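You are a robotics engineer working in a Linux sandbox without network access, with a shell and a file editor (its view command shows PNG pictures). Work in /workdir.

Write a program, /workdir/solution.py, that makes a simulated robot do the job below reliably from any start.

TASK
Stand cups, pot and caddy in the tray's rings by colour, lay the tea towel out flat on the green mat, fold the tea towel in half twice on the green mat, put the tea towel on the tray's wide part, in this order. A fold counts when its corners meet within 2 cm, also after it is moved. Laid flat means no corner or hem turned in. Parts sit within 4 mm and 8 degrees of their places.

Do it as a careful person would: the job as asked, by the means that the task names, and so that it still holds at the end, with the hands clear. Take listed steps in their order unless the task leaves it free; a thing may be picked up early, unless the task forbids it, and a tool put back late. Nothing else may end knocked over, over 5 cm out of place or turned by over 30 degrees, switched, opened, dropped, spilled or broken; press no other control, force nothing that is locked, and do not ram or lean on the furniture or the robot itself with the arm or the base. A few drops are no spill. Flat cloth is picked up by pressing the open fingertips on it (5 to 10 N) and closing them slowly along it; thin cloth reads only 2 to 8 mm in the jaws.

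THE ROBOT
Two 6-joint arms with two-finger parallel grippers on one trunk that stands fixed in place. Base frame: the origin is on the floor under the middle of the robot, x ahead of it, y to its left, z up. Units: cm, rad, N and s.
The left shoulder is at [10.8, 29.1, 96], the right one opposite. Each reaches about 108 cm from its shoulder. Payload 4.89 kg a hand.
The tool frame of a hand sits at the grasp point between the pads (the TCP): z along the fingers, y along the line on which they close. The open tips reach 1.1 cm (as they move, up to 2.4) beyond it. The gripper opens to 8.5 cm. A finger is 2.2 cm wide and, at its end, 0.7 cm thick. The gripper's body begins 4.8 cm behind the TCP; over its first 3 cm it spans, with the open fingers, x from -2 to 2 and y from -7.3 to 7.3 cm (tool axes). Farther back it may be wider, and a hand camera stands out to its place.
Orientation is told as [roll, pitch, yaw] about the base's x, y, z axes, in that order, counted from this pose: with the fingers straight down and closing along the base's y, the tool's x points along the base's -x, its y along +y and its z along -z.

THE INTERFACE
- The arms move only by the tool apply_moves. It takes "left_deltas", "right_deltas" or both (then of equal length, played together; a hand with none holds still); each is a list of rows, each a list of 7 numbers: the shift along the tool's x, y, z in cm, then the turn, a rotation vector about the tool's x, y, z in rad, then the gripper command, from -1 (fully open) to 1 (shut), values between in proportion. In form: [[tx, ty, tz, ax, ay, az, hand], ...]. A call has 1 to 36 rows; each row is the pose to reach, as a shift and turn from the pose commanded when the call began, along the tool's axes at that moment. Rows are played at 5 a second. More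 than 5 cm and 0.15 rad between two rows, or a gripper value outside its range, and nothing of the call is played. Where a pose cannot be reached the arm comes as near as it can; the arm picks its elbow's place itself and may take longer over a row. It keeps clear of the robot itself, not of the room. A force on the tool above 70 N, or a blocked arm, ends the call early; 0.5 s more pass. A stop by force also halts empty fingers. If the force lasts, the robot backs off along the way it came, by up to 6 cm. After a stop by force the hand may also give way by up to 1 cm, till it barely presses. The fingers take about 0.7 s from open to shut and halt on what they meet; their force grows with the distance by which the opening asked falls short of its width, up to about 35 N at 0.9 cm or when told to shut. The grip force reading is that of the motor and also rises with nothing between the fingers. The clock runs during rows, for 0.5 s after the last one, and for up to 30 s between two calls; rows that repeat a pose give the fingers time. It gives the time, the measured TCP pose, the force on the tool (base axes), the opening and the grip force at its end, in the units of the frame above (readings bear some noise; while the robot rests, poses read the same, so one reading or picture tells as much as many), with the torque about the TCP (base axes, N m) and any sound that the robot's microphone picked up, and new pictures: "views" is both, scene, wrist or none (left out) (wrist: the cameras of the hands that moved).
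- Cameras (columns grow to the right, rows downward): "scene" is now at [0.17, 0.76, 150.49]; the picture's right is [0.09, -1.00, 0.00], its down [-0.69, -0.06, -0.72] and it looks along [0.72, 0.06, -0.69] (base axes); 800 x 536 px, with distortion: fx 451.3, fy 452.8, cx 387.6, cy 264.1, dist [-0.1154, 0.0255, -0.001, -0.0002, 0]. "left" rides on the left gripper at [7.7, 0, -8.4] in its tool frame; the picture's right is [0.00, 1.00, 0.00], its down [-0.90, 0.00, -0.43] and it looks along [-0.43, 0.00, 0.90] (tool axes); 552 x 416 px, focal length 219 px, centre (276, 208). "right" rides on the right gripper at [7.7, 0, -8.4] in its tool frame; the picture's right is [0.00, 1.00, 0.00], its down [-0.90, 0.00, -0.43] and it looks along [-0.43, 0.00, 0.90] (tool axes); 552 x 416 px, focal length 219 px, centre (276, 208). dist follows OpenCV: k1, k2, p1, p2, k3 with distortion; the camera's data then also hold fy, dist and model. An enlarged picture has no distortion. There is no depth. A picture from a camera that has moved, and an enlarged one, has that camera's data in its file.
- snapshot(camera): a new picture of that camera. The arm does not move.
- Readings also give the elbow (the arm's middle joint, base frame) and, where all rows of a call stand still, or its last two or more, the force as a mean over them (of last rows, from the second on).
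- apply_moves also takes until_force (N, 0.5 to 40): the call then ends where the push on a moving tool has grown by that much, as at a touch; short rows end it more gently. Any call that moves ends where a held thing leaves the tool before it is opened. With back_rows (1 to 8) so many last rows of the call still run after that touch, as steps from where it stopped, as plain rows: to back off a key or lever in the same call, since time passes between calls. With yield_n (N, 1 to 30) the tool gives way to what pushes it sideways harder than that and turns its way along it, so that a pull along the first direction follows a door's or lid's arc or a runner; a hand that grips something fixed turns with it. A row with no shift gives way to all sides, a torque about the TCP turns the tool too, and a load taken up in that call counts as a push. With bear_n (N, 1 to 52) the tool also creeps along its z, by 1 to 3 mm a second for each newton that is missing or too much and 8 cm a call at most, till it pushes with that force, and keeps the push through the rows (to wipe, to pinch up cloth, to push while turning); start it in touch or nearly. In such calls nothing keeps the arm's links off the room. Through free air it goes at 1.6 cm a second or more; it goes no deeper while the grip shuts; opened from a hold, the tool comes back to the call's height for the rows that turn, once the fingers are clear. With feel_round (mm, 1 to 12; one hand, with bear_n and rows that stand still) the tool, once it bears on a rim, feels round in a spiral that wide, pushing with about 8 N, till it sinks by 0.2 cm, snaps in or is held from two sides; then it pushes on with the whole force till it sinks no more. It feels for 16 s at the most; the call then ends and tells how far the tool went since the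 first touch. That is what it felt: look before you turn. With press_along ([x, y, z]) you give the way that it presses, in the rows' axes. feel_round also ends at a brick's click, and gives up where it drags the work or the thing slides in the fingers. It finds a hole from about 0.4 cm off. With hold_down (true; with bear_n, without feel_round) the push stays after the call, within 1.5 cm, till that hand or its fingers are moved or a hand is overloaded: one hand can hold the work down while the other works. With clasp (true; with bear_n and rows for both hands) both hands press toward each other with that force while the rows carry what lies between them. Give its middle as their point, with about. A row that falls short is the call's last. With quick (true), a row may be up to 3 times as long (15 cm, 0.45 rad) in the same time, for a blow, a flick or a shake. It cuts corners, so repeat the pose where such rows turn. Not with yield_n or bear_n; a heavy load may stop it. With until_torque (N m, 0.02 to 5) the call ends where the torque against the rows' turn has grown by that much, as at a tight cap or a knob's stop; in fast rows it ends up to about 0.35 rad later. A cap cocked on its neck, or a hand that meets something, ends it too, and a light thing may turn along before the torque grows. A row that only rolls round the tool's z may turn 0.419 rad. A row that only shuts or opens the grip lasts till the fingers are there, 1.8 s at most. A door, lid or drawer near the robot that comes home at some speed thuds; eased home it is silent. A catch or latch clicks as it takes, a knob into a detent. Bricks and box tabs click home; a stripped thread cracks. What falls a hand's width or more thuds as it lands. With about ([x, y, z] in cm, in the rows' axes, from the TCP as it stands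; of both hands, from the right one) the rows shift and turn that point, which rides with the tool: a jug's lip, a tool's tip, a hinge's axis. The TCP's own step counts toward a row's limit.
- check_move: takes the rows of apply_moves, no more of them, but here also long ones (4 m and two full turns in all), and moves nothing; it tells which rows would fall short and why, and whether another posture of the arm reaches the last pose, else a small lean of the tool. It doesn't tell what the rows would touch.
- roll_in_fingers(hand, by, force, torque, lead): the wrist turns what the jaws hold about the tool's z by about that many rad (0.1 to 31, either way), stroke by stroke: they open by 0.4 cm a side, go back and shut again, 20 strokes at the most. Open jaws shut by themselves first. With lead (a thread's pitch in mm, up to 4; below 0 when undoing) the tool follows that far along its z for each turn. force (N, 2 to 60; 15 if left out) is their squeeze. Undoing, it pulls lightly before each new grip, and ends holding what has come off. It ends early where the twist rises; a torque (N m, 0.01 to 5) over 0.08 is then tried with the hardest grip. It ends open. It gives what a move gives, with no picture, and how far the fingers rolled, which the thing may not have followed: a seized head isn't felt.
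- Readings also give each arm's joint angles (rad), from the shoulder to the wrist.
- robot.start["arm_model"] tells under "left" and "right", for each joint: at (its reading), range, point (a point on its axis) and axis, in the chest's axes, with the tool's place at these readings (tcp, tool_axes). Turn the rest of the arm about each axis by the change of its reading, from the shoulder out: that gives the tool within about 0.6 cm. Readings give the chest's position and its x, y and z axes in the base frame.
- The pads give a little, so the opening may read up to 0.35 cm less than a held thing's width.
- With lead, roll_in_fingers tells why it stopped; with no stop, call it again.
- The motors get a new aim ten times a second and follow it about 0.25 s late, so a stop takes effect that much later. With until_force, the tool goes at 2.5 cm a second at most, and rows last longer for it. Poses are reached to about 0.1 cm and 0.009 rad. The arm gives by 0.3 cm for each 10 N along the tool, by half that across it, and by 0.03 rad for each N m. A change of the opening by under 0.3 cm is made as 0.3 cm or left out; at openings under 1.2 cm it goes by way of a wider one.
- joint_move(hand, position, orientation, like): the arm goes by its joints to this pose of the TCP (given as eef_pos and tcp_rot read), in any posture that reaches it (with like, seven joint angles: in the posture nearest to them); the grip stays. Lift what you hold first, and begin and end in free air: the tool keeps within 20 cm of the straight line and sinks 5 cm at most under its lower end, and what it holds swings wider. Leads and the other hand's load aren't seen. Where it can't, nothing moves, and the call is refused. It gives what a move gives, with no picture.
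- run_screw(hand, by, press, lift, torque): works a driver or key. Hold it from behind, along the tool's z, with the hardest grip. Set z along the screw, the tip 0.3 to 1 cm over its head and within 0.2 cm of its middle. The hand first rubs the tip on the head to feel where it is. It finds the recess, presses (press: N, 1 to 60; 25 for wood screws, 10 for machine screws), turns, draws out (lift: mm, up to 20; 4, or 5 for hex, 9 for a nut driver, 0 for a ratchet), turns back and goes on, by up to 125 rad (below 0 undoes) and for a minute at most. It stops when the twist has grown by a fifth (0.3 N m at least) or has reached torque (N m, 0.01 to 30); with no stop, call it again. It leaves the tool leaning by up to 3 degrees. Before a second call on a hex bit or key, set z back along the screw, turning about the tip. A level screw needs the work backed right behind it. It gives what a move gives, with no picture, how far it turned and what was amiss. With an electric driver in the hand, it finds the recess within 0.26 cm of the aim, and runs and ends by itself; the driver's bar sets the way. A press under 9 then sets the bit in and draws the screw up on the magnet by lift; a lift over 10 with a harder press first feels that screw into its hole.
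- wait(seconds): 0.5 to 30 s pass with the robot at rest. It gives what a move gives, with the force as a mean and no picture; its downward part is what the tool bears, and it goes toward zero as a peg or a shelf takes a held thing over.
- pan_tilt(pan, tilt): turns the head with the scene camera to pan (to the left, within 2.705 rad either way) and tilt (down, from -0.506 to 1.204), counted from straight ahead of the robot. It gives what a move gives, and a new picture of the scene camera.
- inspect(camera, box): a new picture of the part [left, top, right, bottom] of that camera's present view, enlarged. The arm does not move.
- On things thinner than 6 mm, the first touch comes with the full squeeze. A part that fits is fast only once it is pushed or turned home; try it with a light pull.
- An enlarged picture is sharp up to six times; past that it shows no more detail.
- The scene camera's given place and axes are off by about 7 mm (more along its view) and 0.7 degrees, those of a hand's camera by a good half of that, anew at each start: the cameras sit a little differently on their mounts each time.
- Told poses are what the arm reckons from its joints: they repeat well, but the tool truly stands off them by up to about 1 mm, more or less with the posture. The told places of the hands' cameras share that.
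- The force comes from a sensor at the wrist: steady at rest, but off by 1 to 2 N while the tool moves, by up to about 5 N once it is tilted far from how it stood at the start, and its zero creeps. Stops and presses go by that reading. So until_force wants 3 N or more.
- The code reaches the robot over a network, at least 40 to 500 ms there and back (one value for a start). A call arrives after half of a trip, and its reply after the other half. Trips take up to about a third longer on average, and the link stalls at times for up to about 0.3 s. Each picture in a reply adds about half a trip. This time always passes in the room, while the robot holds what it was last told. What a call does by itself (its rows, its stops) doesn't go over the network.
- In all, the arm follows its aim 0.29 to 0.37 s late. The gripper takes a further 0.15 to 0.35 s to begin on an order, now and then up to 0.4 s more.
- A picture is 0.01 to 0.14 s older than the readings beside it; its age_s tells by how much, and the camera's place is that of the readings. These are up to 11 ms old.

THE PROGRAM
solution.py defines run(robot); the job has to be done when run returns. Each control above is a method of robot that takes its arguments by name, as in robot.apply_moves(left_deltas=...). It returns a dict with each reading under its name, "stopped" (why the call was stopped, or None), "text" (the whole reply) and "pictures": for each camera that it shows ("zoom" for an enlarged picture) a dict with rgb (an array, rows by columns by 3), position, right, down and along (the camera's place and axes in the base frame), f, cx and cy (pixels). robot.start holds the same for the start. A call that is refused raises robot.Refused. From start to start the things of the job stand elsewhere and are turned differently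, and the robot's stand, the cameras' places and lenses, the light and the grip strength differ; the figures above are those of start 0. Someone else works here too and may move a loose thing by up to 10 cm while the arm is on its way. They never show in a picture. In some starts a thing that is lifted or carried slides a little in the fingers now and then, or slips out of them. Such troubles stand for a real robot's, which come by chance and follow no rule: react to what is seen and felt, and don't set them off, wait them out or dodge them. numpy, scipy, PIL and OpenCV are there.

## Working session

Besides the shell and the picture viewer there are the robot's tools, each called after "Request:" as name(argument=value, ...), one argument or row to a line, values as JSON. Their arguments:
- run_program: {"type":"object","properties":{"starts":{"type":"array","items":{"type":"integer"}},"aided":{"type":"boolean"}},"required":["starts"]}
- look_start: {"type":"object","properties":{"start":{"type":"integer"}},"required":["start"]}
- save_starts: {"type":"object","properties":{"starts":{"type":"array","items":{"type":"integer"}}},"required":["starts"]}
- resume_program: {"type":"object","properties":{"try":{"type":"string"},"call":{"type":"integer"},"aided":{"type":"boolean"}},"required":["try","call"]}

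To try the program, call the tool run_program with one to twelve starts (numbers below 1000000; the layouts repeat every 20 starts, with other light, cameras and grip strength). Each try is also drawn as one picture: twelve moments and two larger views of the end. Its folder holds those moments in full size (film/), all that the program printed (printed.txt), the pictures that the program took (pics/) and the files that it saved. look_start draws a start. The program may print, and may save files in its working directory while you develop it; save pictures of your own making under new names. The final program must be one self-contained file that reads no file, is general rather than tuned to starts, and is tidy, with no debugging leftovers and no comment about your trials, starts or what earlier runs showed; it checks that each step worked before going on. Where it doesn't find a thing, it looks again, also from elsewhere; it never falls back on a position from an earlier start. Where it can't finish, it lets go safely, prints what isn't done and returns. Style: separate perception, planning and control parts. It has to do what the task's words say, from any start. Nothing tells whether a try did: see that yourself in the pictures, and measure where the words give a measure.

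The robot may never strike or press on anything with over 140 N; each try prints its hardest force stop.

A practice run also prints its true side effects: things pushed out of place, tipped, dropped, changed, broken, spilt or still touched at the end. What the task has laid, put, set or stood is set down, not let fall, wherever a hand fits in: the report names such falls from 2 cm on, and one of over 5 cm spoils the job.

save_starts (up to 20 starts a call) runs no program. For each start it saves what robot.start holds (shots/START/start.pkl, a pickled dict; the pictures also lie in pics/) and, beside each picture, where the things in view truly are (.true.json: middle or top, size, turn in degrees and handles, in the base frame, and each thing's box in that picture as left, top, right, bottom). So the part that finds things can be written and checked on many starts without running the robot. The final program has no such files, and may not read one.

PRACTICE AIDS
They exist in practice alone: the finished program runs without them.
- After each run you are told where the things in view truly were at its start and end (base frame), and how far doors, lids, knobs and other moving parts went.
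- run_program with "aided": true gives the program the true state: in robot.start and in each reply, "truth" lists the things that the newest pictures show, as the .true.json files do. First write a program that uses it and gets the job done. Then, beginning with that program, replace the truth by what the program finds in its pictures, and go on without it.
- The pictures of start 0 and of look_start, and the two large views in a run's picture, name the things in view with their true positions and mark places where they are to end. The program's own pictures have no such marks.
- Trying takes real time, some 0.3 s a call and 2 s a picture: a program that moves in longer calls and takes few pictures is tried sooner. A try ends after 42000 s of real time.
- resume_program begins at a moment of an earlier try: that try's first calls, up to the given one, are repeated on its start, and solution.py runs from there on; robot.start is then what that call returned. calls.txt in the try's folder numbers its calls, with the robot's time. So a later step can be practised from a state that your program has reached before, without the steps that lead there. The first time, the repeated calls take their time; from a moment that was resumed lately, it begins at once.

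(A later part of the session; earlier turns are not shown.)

View /workdir/tmp/m.png

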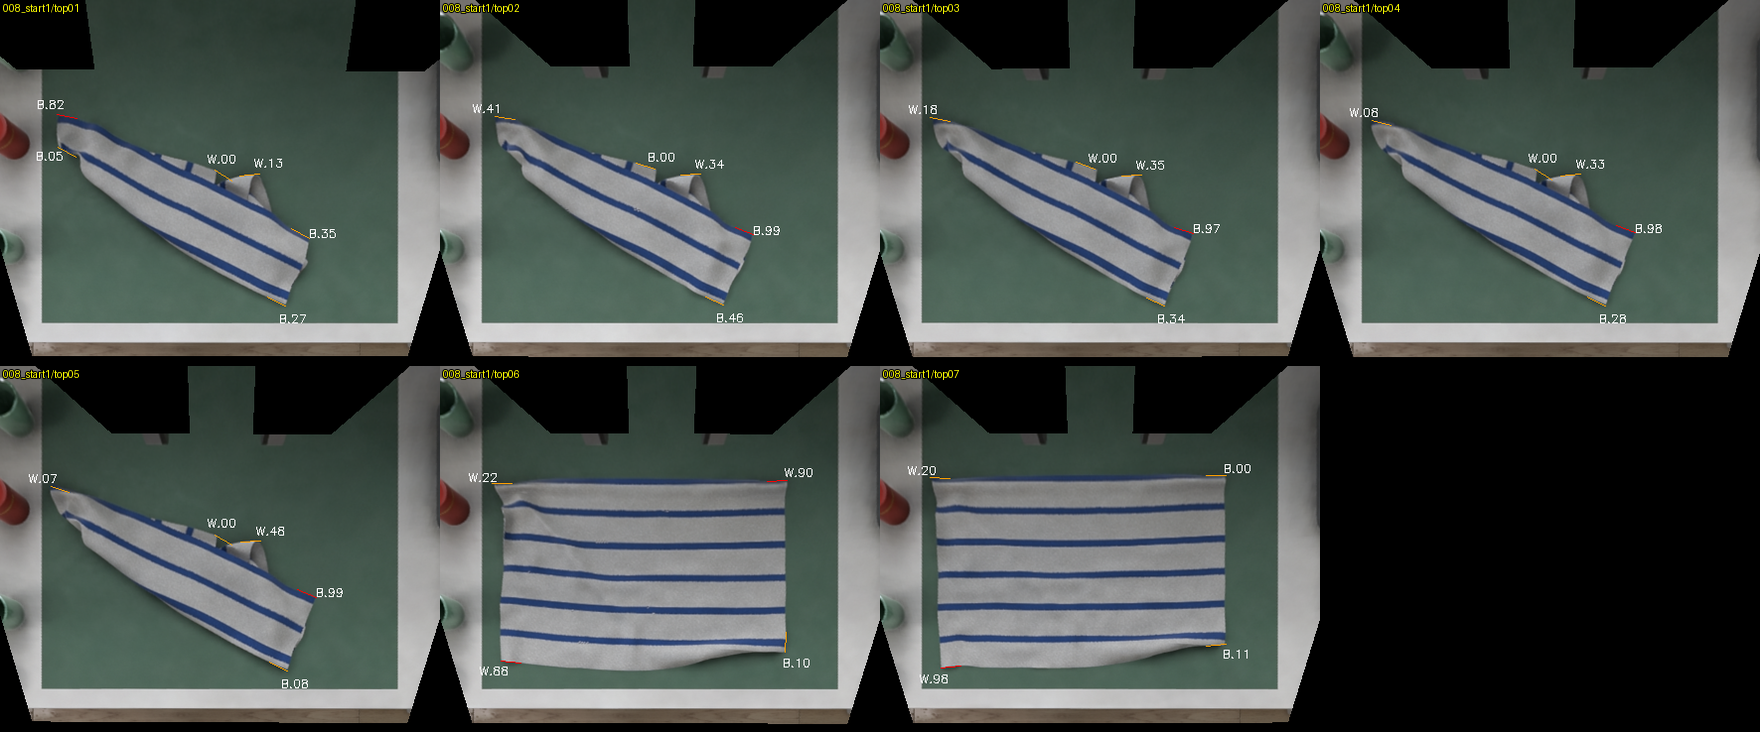

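```bash
cd /workdir; ls -la . src exp tmp runs; wc -l src/*.py
```

```text
.:
total 124
drwxr-xr-x  9 agent agent  4096 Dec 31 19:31 .
drwxr-xr-x 22 root  root   4096 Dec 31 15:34 ..
-rwxr-xr-x  1 agent agent   392 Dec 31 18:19 build.sh
drwxr-xr-x  2 agent agent  4096 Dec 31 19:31 exp
drwxr-xr-x  2 agent agent  4096 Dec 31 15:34 pics
drwxr-xr-x 32 agent agent  4096 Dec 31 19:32 runs
drwxr-xr-x 22 agent agent  4096 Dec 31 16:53 shots
-rw-r--r--  1 agent agent 79915 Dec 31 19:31 solution.py
drwxr-xr-x  2 agent agent  4096 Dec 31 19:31 src
drwxr-xr-x  3 agent agent  4096 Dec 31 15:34 start0
drwxr-xr-x  2 agent agent  4096 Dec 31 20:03 tmp

exp:
total 52
drwxr-xr-x 2 agent agent 4096 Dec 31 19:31 .
drwxr-xr-x 9 agent agent 4096 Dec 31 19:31 ..
-rw-r--r-- 1 agent agent 3130 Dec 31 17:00 base.py
-rw-r--r-- 1 agent agent 3922 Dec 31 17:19 cl.py
-rw-r--r-- 1 agent agent 5188 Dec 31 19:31 dev.py
-rw-r--r-- 1 agent agent 1140 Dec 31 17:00 e1.py
-rw-r--r-- 1 agent agent 1663 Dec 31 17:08 e2.py
-rw-r--r-- 1 agent agent 2167 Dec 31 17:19 e3.py
-rw-r--r-- 1 agent agent 1475 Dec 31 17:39 e4.py
-rw-r--r-- 1 agent agent 2426 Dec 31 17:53 e5.py
-rw-r--r-- 1 agent agent 2097 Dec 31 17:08 kin.py
-rw-r--r-- 1 agent agent  761 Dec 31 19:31 x1.py

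runs:
total 128
drwxr-xr-x 32 agent agent 4096 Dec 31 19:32 .
drwxr-xr-x  9 agent agent 4096 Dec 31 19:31 ..
drwxr-xr-x  4 agent agent 4096 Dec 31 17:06 002_start0
drwxr-xr-x  4 agent agent 4096 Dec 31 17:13 003_start0
drwxr-xr-x  4 agent agent 4096 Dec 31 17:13 003_start1
drwxr-xr-x  4 agent agent 4096 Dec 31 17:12 003_start2
drwxr-xr-x  4 agent agent 4096 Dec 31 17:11 003_start3
drwxr-xr-x  4 agent agent 4096 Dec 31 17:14 003_start4
drwxr-xr-x  4 agent agent 4096 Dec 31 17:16 003_start5
drwxr-xr-x  4 agent agent 4096 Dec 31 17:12 003_start6
drwxr-xr-x  4 agent agent 4096 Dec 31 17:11 003_start7
drwxr-xr-x  4 agent agent 4096 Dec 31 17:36 004_start0
drwxr-xr-x  4 agent agent 4096 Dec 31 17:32 004_start1
drwxr-xr-x  4 agent agent 4096 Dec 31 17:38 004_start2
drwxr-xr-x  4 agent agent 4096 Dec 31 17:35 004_start5
drwxr-xr-x  4 agent agent 4096 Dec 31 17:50 005_start0
drwxr-xr-x  4 agent agent 4096 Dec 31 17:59 006_start0
drwxr-xr-x  4 agent agent 4096 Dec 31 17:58 006_start12
drwxr-xr-x  4 agent agent 4096 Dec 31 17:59 006_start14
drwxr-xr-x  4 agent agent 4096 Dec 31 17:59 006_start16
drwxr-xr-x  4 agent agent 4096 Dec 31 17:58 006_start3
drwxr-xr-x  4 agent agent 4096 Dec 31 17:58 006_start5
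drwxr-xr-x  4 agent agent 4096 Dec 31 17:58 006_start7
drwxr-xr-x  4 agent agent 4096 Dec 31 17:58 006_start9
drwxr-xr-x  4 agent agent 4096 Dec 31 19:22 007_start0
drwxr-xr-x  4 agent agent 4096 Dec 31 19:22 007_start14
drwxr-xr-x  4 agent agent 4096 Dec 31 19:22 007_start2
drwxr-xr-x  4 agent agent 4096 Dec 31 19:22 007_start3
drwxr-xr-x  4 agent agent 4096 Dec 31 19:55 008_start1
drwxr-xr-x  4 agent agent 4096 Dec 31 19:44 008_start14
drwxr-xr-x  4 agent agent 4096 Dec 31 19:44 008_start4
drwxr-xr-x  4 agent agent 4096 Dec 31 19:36 008_start5

src:
total 120
drwxr-xr-x 2 agent agent  4096 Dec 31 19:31 .
drwxr-xr-x 9 agent agent  4096 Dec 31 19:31 ..
-rw-r--r-- 1 agent agent   491 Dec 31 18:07 00_head.py
-rw-r--r-- 1 agent agent  4150 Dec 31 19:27 10_geometry.py
-rw-r--r-- 1 agent agent  5780 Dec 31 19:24 20_camera.py
-rw-r--r-- 1 agent agent  5902 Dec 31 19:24 22_mat.py
-rw-r--r-- 1 agent agent  6013 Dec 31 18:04 24_outlines.py
-rw-r--r-- 1 agent agent 10205 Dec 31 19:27 26_things.py
-rw-r--r-- 1 agent agent  5699 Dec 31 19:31 30_towel.py
-rw-r--r-- 1 agent agent  4680 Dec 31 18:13 40_reach.py
-rw-r--r-- 1 agent agent  4235 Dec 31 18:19 42_grasps.py
-rw-r--r-- 1 agent agent  3799 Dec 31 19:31 44_pinches.py
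-rw-r--r-- 1 agent agent  5752 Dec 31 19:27 60_rig.py
-rw-r--r-- 1 agent agent  2202 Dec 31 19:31 62_cloth.py
-rw-r--r-- 1 agent agent  3287 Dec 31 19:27 70_table.py
-rw-r--r-- 1 agent agent  7104 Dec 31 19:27 72_tea_set.py
-rw-r--r-- 1 agent agent  4577 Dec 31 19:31 74_towel.py
-rw-r--r-- 1 agent agent    98 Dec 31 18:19 90_run.py

tmp:
total 12440
drwxr-xr-x 2 agent agent    4096 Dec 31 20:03 .
drwxr-xr-x 9 agent agent    4096 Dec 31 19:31 ..
-rw-r--r-- 1 agent agent    6005 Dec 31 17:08 k.py
-rw-r--r-- 1 agent agent    1291 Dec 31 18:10 lay.py
-rwxr-xr-x 1 agent agent     295 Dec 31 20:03 lg.sh
-rw-r--r-- 1 agent agent     838 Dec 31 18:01 load.py
-rw-r--r-- 1 agent agent 1094092 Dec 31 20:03 m.png
-rw-r--r-- 1 agent agent 2840490 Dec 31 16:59 m0.png
-rw-r--r-- 1 agent agent 2888541 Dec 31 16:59 m1.png
-rw-r--r-- 1 agent agent 3008293 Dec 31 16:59 m2.png
-rw-r--r-- 1 agent agent 2798513 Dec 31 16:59 m3.png
-rw-r--r-- 1 agent agent    1709 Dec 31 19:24 m7.pkl
-rw-r--r-- 1 agent agent     754 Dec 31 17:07 mont.py
-rw-r--r-- 1 agent agent    4470 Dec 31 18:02 mounts.pkl
-rw-r--r-- 1 agent agent    1151 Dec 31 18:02 t1.py
-rw-r--r-- 1 agent agent    1573 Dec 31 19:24 t10.py
-rw-r--r-- 1 agent agent    1273 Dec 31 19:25 t11.py
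-rw-r--r-- 1 agent agent    1488 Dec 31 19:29 t12.py
-rw-r--r-- 1 agent agent    1174 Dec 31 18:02 t2.py
-rw-r--r-- 1 agent agent    1237 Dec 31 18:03 t3.py
-rw-r--r-- 1 agent agent    3969 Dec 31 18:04 t4.py
-rw-r--r-- 1 agent agent    1301 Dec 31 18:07 t5.py
-rw-r--r-- 1 agent agent    1068 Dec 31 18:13 t6.py
-rw-r--r-- 1 agent agent     310 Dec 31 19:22 t7.py
-rw-r--r-- 1 agent agent     827 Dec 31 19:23 t8.py
-rw-r--r-- 1 agent agent    1354 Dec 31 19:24 t9.py
   16 src/00_head.py
  115 src/10_geometry.py
  140 src/20_camera.py
  115 src/22_mat.py
  120 src/24_outlines.py
  223 src/26_things.py
  113 src/30_towel.py
   95 src/40_reach.py
   94 src/42_grasps.py
   87 src/44_pinches.py
  117 src/60_rig.py
   49 src/62_cloth.py
   83 src/70_table.py
  159 src/72_tea_set.py
   92 src/74_towel.py
    5 src/90_run.py
 1623 total
```

```bash
cd /workdir; cat src/00_head.py src/10_geometry.py src/20_camera.py src/30_towel.py
```

```text
"""Sets a tea tray: cups, pot and caddy go into their rings, then the tea towel is spread on
the green mat, folded in half twice and laid on the tray's wide part.

Parts: geometry, perception, planning, control, and the job's steps. Units are cm, rad and N,
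in the robot's base frame.
"""
import functools
import itertools
import math
from dataclasses import dataclass, replace

import cv2
import numpy as np
from scipy import ndimage, optimize
from scipy.spatial.transform import Rotation


# ======================================================================================
# Geometry
# ======================================================================================

UP = np.array([0.0, 0.0, 1.0])
TOOL_DOWN = np.diag([-1.0, 1.0, -1.0])


def unit(vector):
    vector = np.asarray(vector, float)
    return vector / max(np.linalg.norm(vector), 1e-9)


def distance(a, b):
    return float(np.linalg.norm(np.asarray(a, float) - np.asarray(b, float)))


def heading(angle):
    return np.array([math.cos(angle), math.sin(angle)])


def angle_of(vector):
    return math.atan2(vector[1], vector[0])


def left_of(vector):
    return np.array([-vector[1], vector[0]])


def wrap(angle):
    return (angle + math.pi) % (2 * math.pi) - math.pi


def at_height(xy, z):
    """Points of the plane (any leading shape) as 3D points at height z."""
    xy = np.asarray(xy, float)[..., :2]
    return np.concatenate([xy, np.broadcast_to(z, xy.shape[:-1])[..., None]], axis=-1)


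def turn(rotation_vector):
    return Rotation.from_rotvec(rotation_vector).as_matrix()


@dataclass
class Pose:
    """A hand's pose: fingers down, turned by yaw, then leaned the way `lean` points and by
    as many rad as it is long. The jaws close across the yaw's heading; the camera sits behind."""
    position: np.ndarray
    yaw: float = 0.0
    lean: np.ndarray = (0.0, 0.0)

    def __post_init__(self):
        self.position, self.lean = np.array(self.position, float), np.array(self.lean, float)
        self.axes = turn(at_height(-left_of(self.lean), 0.0)) @ turn(self.yaw * UP) @ TOOL_DOWN

    @classmethod
    def placing(cls, tool_point, place, yaw, lean):
        """The pose that puts a point given in tool axes at a place."""
        return cls(place - cls(np.zeros(3), yaw, lean).axes @ tool_point, yaw, lean)

    @classmethod
    def from_readings(cls, position, roll_pitch_yaw, yaw_near):
        axes = Rotation.from_euler("xyz", roll_pitch_yaw).as_matrix() @ TOOL_DOWN
        lean = unit(axes[:2, 2]) * math.acos(min(1.0, -axes[2, 2]))
        upright = turn(at_height(left_of(lean), 0.0)) @ axes
        return cls(position, yaw_near + wrap(angle_of(-upright[:, 0]) - yaw_near), lean)

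    def place_of(self, tool_points):
        return self.position + np.asarray(tool_points, float) @ self.axes.T

    def shifted(self, shift):
        return Pose(self.position + shift, self.yaw, self.lean)

    def toward(self, other, share):
        return Pose(self.position + share * (other.position - self.position),
                    self.yaw + share * (other.yaw - self.yaw),
                    self.lean + share * (other.lean - self.lean))

    def turn_to(self, other):
        """An upper bound on the angle turned on the way to another pose."""
        return abs(other.yaw - self.yaw) + distance(other.lean, self.lean)


@dataclass
class Rectangle:
    centre: np.ndarray
    along: np.ndarray
    length: float
    width: float

    @classmethod
    def around(cls, points):
        """The smallest rectangle round the points; `along` follows its longer side."""
        centre, (first, second), degrees = cv2.minAreaRect(np.float32(points))
        along = heading(math.radians(degrees))
        if first < second:
            first, second, along = second, first, left_of(along)
        return cls(np.array(centre), along, first, second)

    def point(self, along, across):
        """The point at these shares (-1 to 1) of the half length and half width."""
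        return (self.centre + along * self.length / 2 * self.along
                + across * self.width / 2 * left_of(self.along))

    def corners(self, grown=0.0):
        return np.array([self.point(a, b) + grown * (a * self.along + b * left_of(self.along))
                         for a, b in ((-1, -1), (1, -1), (1, 1), (-1, 1))])

    def margin(self, points):
        """How far inside the outline each point lies; negative outside."""
        offset = np.asarray(points, float)[..., :2] - self.centre
        return np.minimum(self.length / 2 - np.abs(offset @ self.along),
                          self.width / 2 - np.abs(offset @ left_of(self.along)))


# ======================================================================================
# Perception: cameras
# ======================================================================================

FULLY_OPEN = 8.5


class View:
    """One picture with its camera's pose and lens; for a hand camera, the jaws' opening too."""

    def __init__(self, picture, mount=np.zeros(6), white=np.ones(3), opening=None):
        told_axes = np.array([picture["right"], picture["down"], picture["along"]], float).T
        self.axes = told_axes @ turn(mount[3:])
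        self.position = np.array(picture["position"], float) + told_axes @ mount[:3]
        self.focal = np.array([picture["f"], picture.get("fy", picture["f"])], float)
        self.centre = np.array([picture["cx"], picture["cy"]], float) - 0.5
        self.distortion = np.array(picture.get("dist", np.zeros(5)), float)
        self.raw, self.white, self.opening = picture["rgb"], white, opening

    def rgb(self):
        """The picture without the camera's colour cast."""
        return np.float32(self.raw / self.white)

    def project(self, points):
        """Pixels of the points, and whether each is in the picture and clear of the hand."""
        local = (np.asarray(points, float) - self.position) @ self.axes
        flat = local[..., :2] / np.maximum(local[..., 2:], 1e-3)
        x, y = flat[..., 0], flat[..., 1]
        seen = (local[..., 2] > 0) & (x * x + y * y < 2.5)
        if self.opening is not None:
            seen &= ~self.behind_hand(x, y)
        if self.distortion.any():
            k1, k2, p1, p2, k3 = self.distortion
            r2 = np.minimum(x * x + y * y, 2.5)
            radial = 1 + r2 * (k1 + r2 * (k2 + r2 * k3))
            flat = np.stack([x * radial + 2 * p1 * x * y + p2 * (r2 + 2 * x * x),
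                             y * radial + p1 * (r2 + 2 * y * y) + 2 * p2 * x * y], axis=-1)
        pixels = flat * self.focal + self.centre
        seen &= ((pixels >= 0) & (pixels <= np.array(self.raw.shape[1::-1]) - 1)).all(axis=-1)
        return pixels, seen

    def behind_hand(self, x, y):
        """Whether the hand that carries this camera hides these directions of view."""
        gap = 0.087 * self.opening / 2 - 0.05
        outer = gap + 0.2 + 1.2 * np.maximum(y - 0.12, 0) + 2.0 * np.maximum(y - 0.3, 0)
        return (y > 0.68) | ((y > 0.12) & (np.abs(x) > gap) & (np.abs(x) < outer))

    def sample(self, image, points):
        """Values of an image of this view at the points, and which of them are seen."""
        pixels, seen = self.project(points)
        listed = np.float32(pixels).reshape(-1, 2)
        padded = np.resize(listed, (-(-len(listed) // 1024), 1024, 2))
        values = cv2.remap(image, padded, None, cv2.INTER_LINEAR)
        values = values.reshape(-1, *image.shape[2:])[:len(listed)]
        return values.reshape(seen.shape + image.shape[2:]), seen


class TopView:
    """A rectangular piece of a level plane as if seen from straight above."""

    def __init__(self, view, low, high, z, cell):
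        self.low, self.cell = np.asarray(low, float), cell
        shape = np.ceil((np.asarray(high) - self.low) / cell).astype(int)
        self.grid = self.place(np.moveaxis(np.indices(shape), 0, -1))
        self.rgb, self.seen = view.sample(view.rgb, at_height(self.grid, z))

    def place(self, index):
        return self.low + np.asarray(index) * self.cell

    def lookup(self, image, points):
        """Values of an image on this grid at the nearest cells; zero beyond its border."""
        index = np.rint((np.asarray(points)[..., :2] - self.low) / self.cell).astype(int)
        inside = ((index >= 0) & (index < image.shape[:2])).all(axis=-1)
        index = index * inside[..., None]
        return image[index[..., 0], index[..., 1]] * inside


def chroma(rgb):
    """Log ratios green to red and blue to green: colour apart from brightness."""
    logs = np.log(np.maximum(rgb, 0) + 6.0)
    return logs[..., 1] - logs[..., 0], logs[..., 2] - logs[..., 1]


def is_green(rgb):
    over_red, blue_over = chroma(rgb)
    return (over_red > 0.1) & (blue_over < 0.02)


def is_blue(rgb):
    over_red, blue_over = chroma(rgb)
    return (blue_over > 0.2) & (over_red > 0.1)


def is_red(rgb):
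    over_red, blue_over = chroma(rgb)
    return (over_red < -0.55) & (blue_over > -0.45)


def is_white(rgb):
    over_red, blue_over = chroma(rgb)
    return (np.abs(over_red + 0.03) < 0.13) & (np.abs(blue_over + 0.02) < 0.15)


def is_wood(rgb):
    over_red, blue_over = chroma(rgb)
    return (np.abs(over_red + 0.25) < 0.2) & (np.abs(blue_over + 0.5) < 0.25)


def white_of(colours):
    """A camera's colour cast, from colours of which the brighter ones are truly white."""
    colours = np.float32(colours).reshape(-1, 3)
    unclipped = colours[colours.max(axis=1) < 245]
    colours = unclipped if len(unclipped) > 20 else colours
    bright = colours[colours.min(axis=1) >= np.percentile(colours.min(axis=1), 85)]
    return np.median(bright / np.maximum(bright.mean(axis=1, keepdims=True), 1), axis=0)


def disc(radius):
    size = 2 * int(round(radius)) + 1
    return cv2.getStructuringElement(cv2.MORPH_ELLIPSE, (size, size))


def opened(mask, radius):
    return cv2.morphologyEx(np.uint8(mask), cv2.MORPH_OPEN, disc(radius)) > 0


def closed(mask, radius):
    return cv2.morphologyEx(np.uint8(mask), cv2.MORPH_CLOSE, disc(radius)) > 0


def heaviest_patch(mask, weight=None):
    """The connected part of a mask with the most cells, or with the most weight."""
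    labels, count = ndimage.label(mask)
    if count == 0:
        return mask
    sums = np.bincount(labels.ravel(), (mask if weight is None else weight & mask).ravel())
    return (labels == np.argmax(sums)) & mask


# ======================================================================================
# Perception: the towel
# ======================================================================================

TOWEL_LENGTH, TOWEL_WIDTH = 40.0, 26.5
STRIPE_PITCH, STRIPE_WIDTH = 4.4, 1.1


def stripe_spots(view, low, high, z, spacing=2.0):
    """Places in a region where the towel's blue stripes are seen."""
    top = TopView(view, low, high, z + 2.0, 0.25)
    stripes = is_blue(top.rgb) & top.seen
    stripes &= ~opened(stripes, 8)
    spots = top.grid[stripes & heaviest_patch(closed(stripes, 12), stripes)]
    return spacing * np.unique(np.rint(spots / spacing), axis=0)


@dataclass(eq=False)
class Tip:
    """A point of the towel's outline that juts out, with the directions of its two edges.

    likeness (0 to 1) tells how much it looks like one of the towel's own corners; then
    `along` follows the long hem, and `blue` tells which of the two long hems that is.
    """
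    place: np.ndarray
    along: np.ndarray
    across: np.ndarray
    likeness: float = 0.0
    blue: bool = False

    @property
    def angle(self):
        return math.acos(np.clip(self.along @ self.across, -1, 1))


class TowelOnMat:
    """The towel's outline and stripes, as one view shows them against the green mat."""

    CELL = 0.15

    def __init__(self, view, mat, z):
        corners = mat.corners(6.0)
        self.top = top = TopView(view, corners.min(axis=0), corners.max(axis=0), z + 0.2, self.CELL)
        rgb = cv2.GaussianBlur(top.rgb, (0, 0), 0.8)
        on_mat = (mat.margin(top.grid) > 0.35) & top.seen
        self.stripes = is_blue(rgb) & top.seen
        self.stripes &= ~opened(self.stripes, 2.0 / self.CELL)
        over_red = chroma(rgb)[0]
        green = is_green(rgb) & on_mat
        self.bare = green & (over_red > np.median(over_red[green]) / 2) if green.any() else green
        self.cloth = ndimage.binary_fill_holes(
            heaviest_patch(opened(on_mat & ~self.bare, 2), self.stripes))
        self.area = self.cloth.sum() * self.CELL ** 2
        self.outline = self.trace_outline()

    def trace_outline(self, step=0.2):
        """Evenly spaced points round the cloth, counterclockwise."""
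        contours = cv2.findContours(np.uint8(self.cloth), cv2.RETR_EXTERNAL, cv2.CHAIN_APPROX_NONE)[0]
        if not contours:
            return np.zeros((0, 2))
        points = self.top.place(max(contours, key=len)[::-1, 0, ::-1])
        points = ndimage.gaussian_filter1d(points, 1.0, axis=0, mode="wrap")
        if cv2.contourArea(np.float32(points), oriented=True) < 0:
            points = points[::-1]
        travelled = np.r_[0, np.cumsum(np.linalg.norm(np.diff(points, axis=0), axis=1))]
        stations = np.arange(0, travelled[-1], step)
        return np.stack([np.interp(stations, travelled, axis) for axis in points.T], axis=1)

    def flat_outline(self):
        """The towel's rectangle if it lies open with no corner or hem turned in, else None."""
        if self.area < 0.9 * TOWEL_LENGTH * TOWEL_WIDTH:
            return None
        outline = Rectangle.around(self.outline)
        corners = [tip.place for tip in self.tips() if tip.likeness > 0.6]
        square = len(corners) == 4 and outline.margin(self.outline).max() < 1.2
        return outline if square else None

    def tips(self):
        """The outline's jutting points that have bare mat beside them."""
        ahead, behind = (np.roll(self.outline, shift, axis=0) - self.outline for shift in (-10, 10))
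        angles = (np.arctan2(*behind.T[::-1]) - np.arctan2(*ahead.T[::-1])) % (2 * math.pi)
        sharpest = (angles == ndimage.minimum_filter1d(angles, 15, mode="wrap")) & (angles < 2.35)
        tips = [self.tip_at(index) for index in np.flatnonzero(sharpest)]
        return [tip for tip in tips
                if self.top.lookup(self.bare, tip.place - 0.7 * unit(tip.along + tip.across))]

    def tip_at(self, index):
        """The tip at a point of the outline, read as the kind of corner that it resembles most."""
        sides = [self.outline.take(index + way * np.arange(3, 19), axis=0, mode="wrap")
                 for way in (1, -1)]
        lines = [(side.mean(axis=0), unit(side[8:].mean(axis=0) - side[:8].mean(axis=0)))
                 for side in sides]
        (a, first), (b, second) = lines
        crossing = a + first * np.linalg.lstsq(np.c_[first, -second], b - a, rcond=None)[0][0]
        place = crossing if distance(crossing, self.outline[index]) < 0.8 else self.outline[index]
        bend = max(np.abs((side - middle) @ left_of(way)).max() for side, (middle, way) in zip(sides, lines))
        squareness = math.exp(-(first @ second / 0.45) ** 2 - (bend / 0.5) ** 2)
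        options = [Tip(place, along, across, squareness * self.pattern_match(place, along, across, blue), blue)
                   for along, across in ((first, second), (second, first)) for blue in (True, False)]
        return max(options, key=lambda tip: tip.likeness)

    def pattern_match(self, corner, along, across, blue):
        """How well (0 to 1) the stripes next to a point are those at a corner of the towel."""
        def share_blue(depths):
            runs = np.linspace(0.6, 3.6, 11)[:, None, None]
            return self.top.lookup(self.stripes, corner + runs * along
                                   + np.array(depths)[:, None] * across)

        margin = STRIPE_PITCH - STRIPE_WIDTH
        stripe = (0.0 if blue else margin) + STRIPE_WIDTH * np.array([0.15, 0.5, 0.85])
        gap = (STRIPE_WIDTH if blue else 0.0) + np.linspace(0.5, margin - 0.7, 6)
        return float(share_blue(stripe).any(axis=1).mean() * (1 - share_blue(gap).mean()) ** 4)
```

```bash
cd /workdir; cat src/40_reach.py src/44_pinches.py src/60_rig.py
```

```text
# ======================================================================================
# Planning: what the arms reach, and the hand's shape
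# ======================================================================================

HANDS = ("left", "right")
CAMERA_PLACE = np.array([7.7, 0.0, -8.4])
CAMERA_AXES = np.array([[0.0, 1.0, 0.0], [-0.903, 0.0, -0.43], [-0.43, 0.0, 0.903]])
CAMERA_AIM = np.array([-0.243, 0.0, 0.97])
FINGER_HALF_WIDTH, FINGER_THICKNESS = 1.1, 0.75


class Trouble(Exception):
    """A step cannot go on as it was planned."""


class Arm:
    """Which poses one arm can take, from the robot's description of its joints."""

    def __init__(self, start, hand):
        model = start["arm_model"][hand]
        points, axes = np.array(model["point"], float), np.array(model["axis"], float)
        tcp, fingers = np.array(model["tcp"], float), np.array(model["tool_axes"][2], float)
        links = np.diff(points[[1, 3, 4]], axis=0)
        self.base = points[0] + start["chest position"]
        self.span = np.linalg.norm(np.cross(links, axes[1]), axis=1).sum()
        self.wrist_length = abs((points[6] - points[5]) @ axes[5])
        self.hand_length = (tcp - points[5]) @ fingers
        self.side_offset = (tcp - self.hand_length * fingers - points[0]) @ axes[1]
        self.roll_limit = model["range"][6][1] - 0.15
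        self.turns_yaw = np.array([axes[0, 2], 0, 0, 0, 0, 0, axes[6, 2]])

    def rough_yaw(self, joint_angles):
        """The hand's yaw with its whole turns, which the orientation alone doesn't tell."""
        return float(self.turns_yaw @ joint_angles)

    def outward(self, place):
        return unit(place[:2] - self.base[:2])

    def reaches(self, pose, spare=1.2):
        fingers = pose.axes[:, 2]
        wrist = pose.position - self.hand_length * fingers - self.base
        azimuth = angle_of(wrist) - math.asin(self.side_offset / max(math.hypot(*wrist[:2]), 20))
        hinge = at_height(left_of(heading(azimuth)), 0.0)
        forearm_end = wrist - self.wrist_length * unit(np.cross(fingers, hinge))
        stretch = np.linalg.norm(np.cross(forearm_end, hinge))
        return stretch < self.span - spare and abs(pose.yaw - azimuth) < self.roll_limit

    def placing(self, tool_point, place, yaw, lean=(0.0, 0.0)):
        """The pose that puts a tool point at a place, leaned outward as far as that takes."""
        for extra in np.arange(0.0, 1.2, 0.04):
            pose = Pose.placing(tool_point, place, yaw, lean + extra * self.outward(place))
            if self.reaches(pose):
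                return pose
        raise Trouble(f"{np.round(place)} is out of reach")

    def viewpoint(self, target, standoff, yaw=0.0, tilt=0.0):
        """A pose from which the hand's camera has the target in view, clear of the fingers."""
        return self.placing(CAMERA_PLACE + standoff * CAMERA_AIM, target, yaw, tilt * heading(yaw))


def tip_reach(opening):
    """How far the fingertips stand out beyond the TCP."""
    return math.sqrt(5.7 ** 2 - (opening / 2 - 0.5) ** 2) - 3.3


def hand_shape(opening):
    """The hand as balls in tool axes: their centres and radii."""
    tip, inner = tip_reach(opening), opening / 2
    balls = [(x, side * (inner + y), tip - back, 0.0) for side in (-1, 1)
             for x in (-FINGER_HALF_WIDTH, 0.0, FINGER_HALF_WIDTH)
             for y in (0.0, FINGER_THICKNESS) for back in (0.0, 1.2, 2.4, 3.6)]
    balls += [(x, side * (inner + y), tip - back, 0.7) for side in (-1, 1) for x in (-0.7, 0.7)
              for y, back in ((1.0, 4.4), (1.8, 5.4), (2.4, 6.8))]
    balls += [(0.0, y, -6.8, 2.0) for y in np.linspace(-inner - 1, inner + 1, 5)]
    balls += [(0.0, 0.0, z, 4.2) for z in (-11.0, -15.0, -19.0)] + [(0.0, 0.0, -24.0, 6.0)]
    balls += [(CAMERA_PLACE[0], y, CAMERA_PLACE[2] - 1.0, 2.8) for y in (-1.0, 1.0)]
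    balls = np.array(balls)
    return balls[:, :3], balls[:, 3]


def path_rows(paths, pace):
    """Poses for each row along the hands' paths, evenly spaced and gentle at both ends."""
    rows = {hand: [] for hand in paths}
    legs = len(next(iter(paths.values()))) - 1
    for leg in range(legs):
        ends = {hand: path[leg:leg + 2] for hand, path in paths.items()}
        count = math.ceil(max(max(distance(a.position, b.position) / pace, a.turn_to(b) / 0.14)
                              for a, b in ends.values()) + 1e-6)
        marks = list(np.arange(1.0, count + 1))
        if count > 1:
            marks = [0.4] * (leg == 0) + marks[:-1] + [count - 0.4] * (leg == legs - 1) + marks[-1:]
        for hand, (a, b) in ends.items():
            rows[hand] += [a.toward(b, mark / count) for mark in marks]
    return rows

# ======================================================================================
# Planning: where to pinch the towel, and the paths that lay and fold it
# ======================================================================================

PINCH_OPENING = 3.0
HEM_INSET, CORNER_INSET = 1.0, 1.8
FINGERTIP = tip_reach(PINCH_OPENING) * UP
TOWARD_OTHER_HAND = {"left": -math.pi / 2, "right": math.pi / 2}


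@dataclass
class Pinch:
    """Jaws shut on the cloth at a spot; the ridge that they raise has the hand's yaw."""
    arm: Arm
    spot: np.ndarray
    pose: Pose

    def at(self, xy, z, turned=0.0, lean=(0.0, 0.0)):
        """The pose that has the pinched cloth at another place."""
        return self.arm.placing(FINGERTIP, at_height(xy, z), self.pose.yaw + turned, np.array(lean))


def plan_pinch(arm, spot, ridge, z, turned=0.0):
    """The handiest way to set both fingertips down astride a ridge, or None; and its cost.

    The hand leans only about its closing line, and has room to turn afterwards.
    """
    best = (None, math.inf)
    for half_turns, lean in itertools.product((0, -1, 1, -2, 2), np.arange(-0.7, 0.71, 0.05)):
        yaw = angle_of(ridge) + half_turns * math.pi
        cost = 2 * lean ** 2 + 0.3 * (half_turns % 2) + 0.03 * abs(yaw)
        if cost < best[1] and abs(yaw + turned) < arm.roll_limit - 0.6:
            tips = at_height(spot, z + FINGER_HALF_WIDTH * abs(math.sin(lean)))
            pose = Pose.placing(FINGERTIP, tips, yaw, lean * heading(yaw))
            if arm.reaches(pose) and arm.reaches(pose.shifted(6.0 * UP)):
                best = (Pinch(arm, spot, pose), cost)
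    return best


def hem_spot(corner, along, inward):
    """Where to pinch a hem that runs from a corner along a direction."""
    return corner + CORNER_INSET * along + HEM_INSET * left_of(along) * np.sign(left_of(along) @ inward)


def is_corner(tip):
    return tip.likeness > 0.6


def tip_spot(tip):
    return tip.place + 2.0 * unit(tip.along + tip.across)


def plan_spreads(arms, tips, z):
    """Pairs of tips to lift the towel by, the most promising first.

    Each is a dict of pinches and a dict of the turns that bring their ridges into line.
    """
    plans = []
    for pair in itertools.permutations(tips, 2):
        between = pair[0].place - pair[1].place
        if np.linalg.norm(between) < 18 or unit(between) @ (-0.4, 0.9) < 0.15:
            continue
        one_hem = all(map(is_corner, pair)) and pair[0].blue == pair[1].blue
        merit = (math.prod(0.4 + tip.likeness for tip in pair) * (1 + one_hem)
                 * min(np.linalg.norm(between), TOWEL_LENGTH) / TOWEL_LENGTH)
        pinches, turns = {}, {}
        for hand, tip, other in zip(HANDS, pair, pair[::-1]):
            spot = hem_spot(tip.place, tip.along, tip.across) if one_hem else tip_spot(tip)
            ridge = tip.along if one_hem else unit(other.place - tip.place)
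            turns[hand] = wrap(TOWARD_OTHER_HAND[hand] - angle_of(ridge))
            pinches[hand], cost = plan_pinch(arms[hand], spot, ridge, z, turns[hand])
            merit *= math.exp(-0.3 * cost)
        if merit > 0:
            plans.append((merit, pinches, turns))
    return [plan[1:] for plan in sorted(plans, key=lambda plan: -plan[0])]


def laying_track(hang, drag=5.0):
    """(Distance before the end, height) of a hand that lays hanging cloth out behind itself."""
    return [(hang + drag, hang + 2.0), (hang - 1.0, hang - 5.0), (8.0, 8.0), (2.0, 2.5), (0.0, 0.6)]


def folding_track(travel):
    """(Distance gone, height) of a hand that takes a hem over to the one across from it."""
    return [(0.02 * travel, 2.5), (0.15 * travel, 0.2 * travel), (0.45 * travel, 0.33 * travel),
            (0.75 * travel, 0.24 * travel), (0.95 * travel, 2.8), (travel, 1.0)]

# ======================================================================================
# Control: arms, grippers and cameras
# ======================================================================================

BRISK, STEADY, GENTLE = 4.8, 3.0, 1.0
PARKED = {"left": Pose([48.0, 62.0, 104.0]), "right": Pose([50.0, -50.0, 104.0])}


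class Rig:
    """The robot, commanded in poses of the base frame. Paces are in cm a row."""

    def __init__(self, robot):
        self.robot, self.reply = robot, robot.start
        self.arms = {hand: Arm(robot.start, hand) for hand in HANDS}
        self.asked = {hand: min(FULLY_OPEN, self.opening(hand)) for hand in HANDS}
        self.lenses = dict(robot.start["pictures"])
        self.mounts = {camera: np.zeros(6) for camera in self.lenses}
        self.whites = {camera: white_of(picture["rgb"]) for camera, picture in self.lenses.items()}

    def pose(self, hand):
        return Pose.from_readings(self.reply[hand + "_eef_pos"], self.reply[hand + "_tcp_rot"],
                                  self.arms[hand].rough_yaw(self.reply[hand + "_joint angles"]))

    def opening(self, hand):
        return self.reply[hand + "_width"]

    def force(self, hand):
        return np.array(self.reply[hand + "_ft_force"], float)

    def tip(self, hand):
        return self.pose(hand).place_of(tip_reach(self.opening(hand)) * UP)

    def row(self, hand, base, pose):
        return [*map(float, (pose.position - base.position) @ base.axes),
                *map(float, Rotation.from_matrix(base.axes.T @ pose.axes).as_rotvec()),
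                float(1 - 2 * self.asked[hand] / FULLY_OPEN)]

    def play(self, rows, **options):
        """Plays rows of poses, in as many calls as it takes; tells whether they all ran."""
        while len(next(iter(rows.values()))):
            bases = {hand: self.pose(hand) for hand in rows}
            count = min(len(list(itertools.takewhile(lambda pose: bases[hand].turn_to(pose) < 2.4,
                                                     rows[hand][:36]))) for hand in rows)
            self.reply = self.robot.apply_moves(
                **{hand + "_deltas": [self.row(hand, bases[hand], pose) for pose in poses[:count]]
                   for hand, poses in rows.items()}, **options)
            if self.reply["stopped"]:
                return False
            for hand, poses in rows.items():
                if distance(self.pose(hand).position, poses[count - 1].position) > 1.5:
                    raise Trouble(f"the {hand} arm fell short of a pose")
            rows = {hand: poses[count:] for hand, poses in rows.items()}
        return True

    def move(self, paths, pace=BRISK):
        """Moves one hand or both together along lists of poses."""
        rows = path_rows({hand: [self.pose(hand), *path] for hand, path in paths.items()}, pace)
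        if not self.play(rows):
            raise Trouble(self.reply["stopped"])

    def go(self, hand, *poses, pace=BRISK):
        self.move({hand: poses}, pace)

    def go_until_touch(self, hand, *poses, pace, force=4.0):
        """Moves along poses; tells whether the hand met something on the way."""
        return not self.play(path_rows({hand: [self.pose(hand), *poses]}, pace), until_force=force)

    def feel_for_hole(self, hand):
        """Presses what the hand holds down and feels round until it sinks."""
        pose = self.pose(hand)
        self.play({hand: [pose] * 2}, bear_n=8.0, feel_round=5.0,
                  press_along=[*map(float, -UP @ pose.axes)])

    def preset(self, hands, opening):
        """Asks for an opening that the jaws take during the next move."""
        self.asked.update({hand: opening for hand in hands})

    def grip(self, hands, opening):
        """Sets the opening of the hands' jaws and waits for them."""
        self.preset(hands, opening)
        self.play({hand: [self.pose(hand)] for hand in hands})

    def rise(self, hands, z, pace=STEADY):
        """Lifts the hands that are lower than z straight up to that height."""
        paths = {hand: [self.arms[hand].placing(np.zeros(3), at_height(pose.position, z), pose.yaw,
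                                                pose.lean)]
                 for hand in hands for pose in [self.pose(hand)] if pose.position[2] < z - 1}
        if paths:
            self.move(paths, pace)

    def park(self, hands):
        self.move({hand: [PARKED[hand]] for hand in hands})

    def turn_head(self, pan, tilt):
        self.reply = self.robot.pan_tilt(pan=pan, tilt=tilt)
        self.lenses["scene"] = self.reply["pictures"]["scene"]

    def picture(self, camera, framing=None):
        """A new picture; enlarged round the points of framing, if they are given."""
        if framing is None:
            return self.robot.snapshot(camera=camera)["pictures"][camera]
        lens = self.lenses[camera]
        if camera in HANDS:
            pose = self.pose(camera)
            axes = zip(("right", "down", "along"), CAMERA_AXES @ pose.axes.T)
            lens = dict(lens, position=pose.place_of(CAMERA_PLACE), **dict(axes))
        pixels = View(lens, self.mounts[camera]).project(framing)[0]
        size = np.array(lens["rgb"].shape[1::-1])
        half = size / 2 * np.clip((np.ptp(pixels, axis=0) / size).max(), 0.17, 0.98)
        middle = np.clip((pixels.min(axis=0) + pixels.max(axis=0)) / 2, half, size - half)
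        box = [int(round(value)) for value in (*(middle - half), *(middle + half))]
        return self.robot.inspect(camera=camera, box=box)["pictures"]["zoom"]

    def look(self, camera, framing=None):
        return View(self.picture(camera, framing), self.mounts[camera], self.whites[camera],
                    self.opening(camera) if camera in HANDS else None)
```

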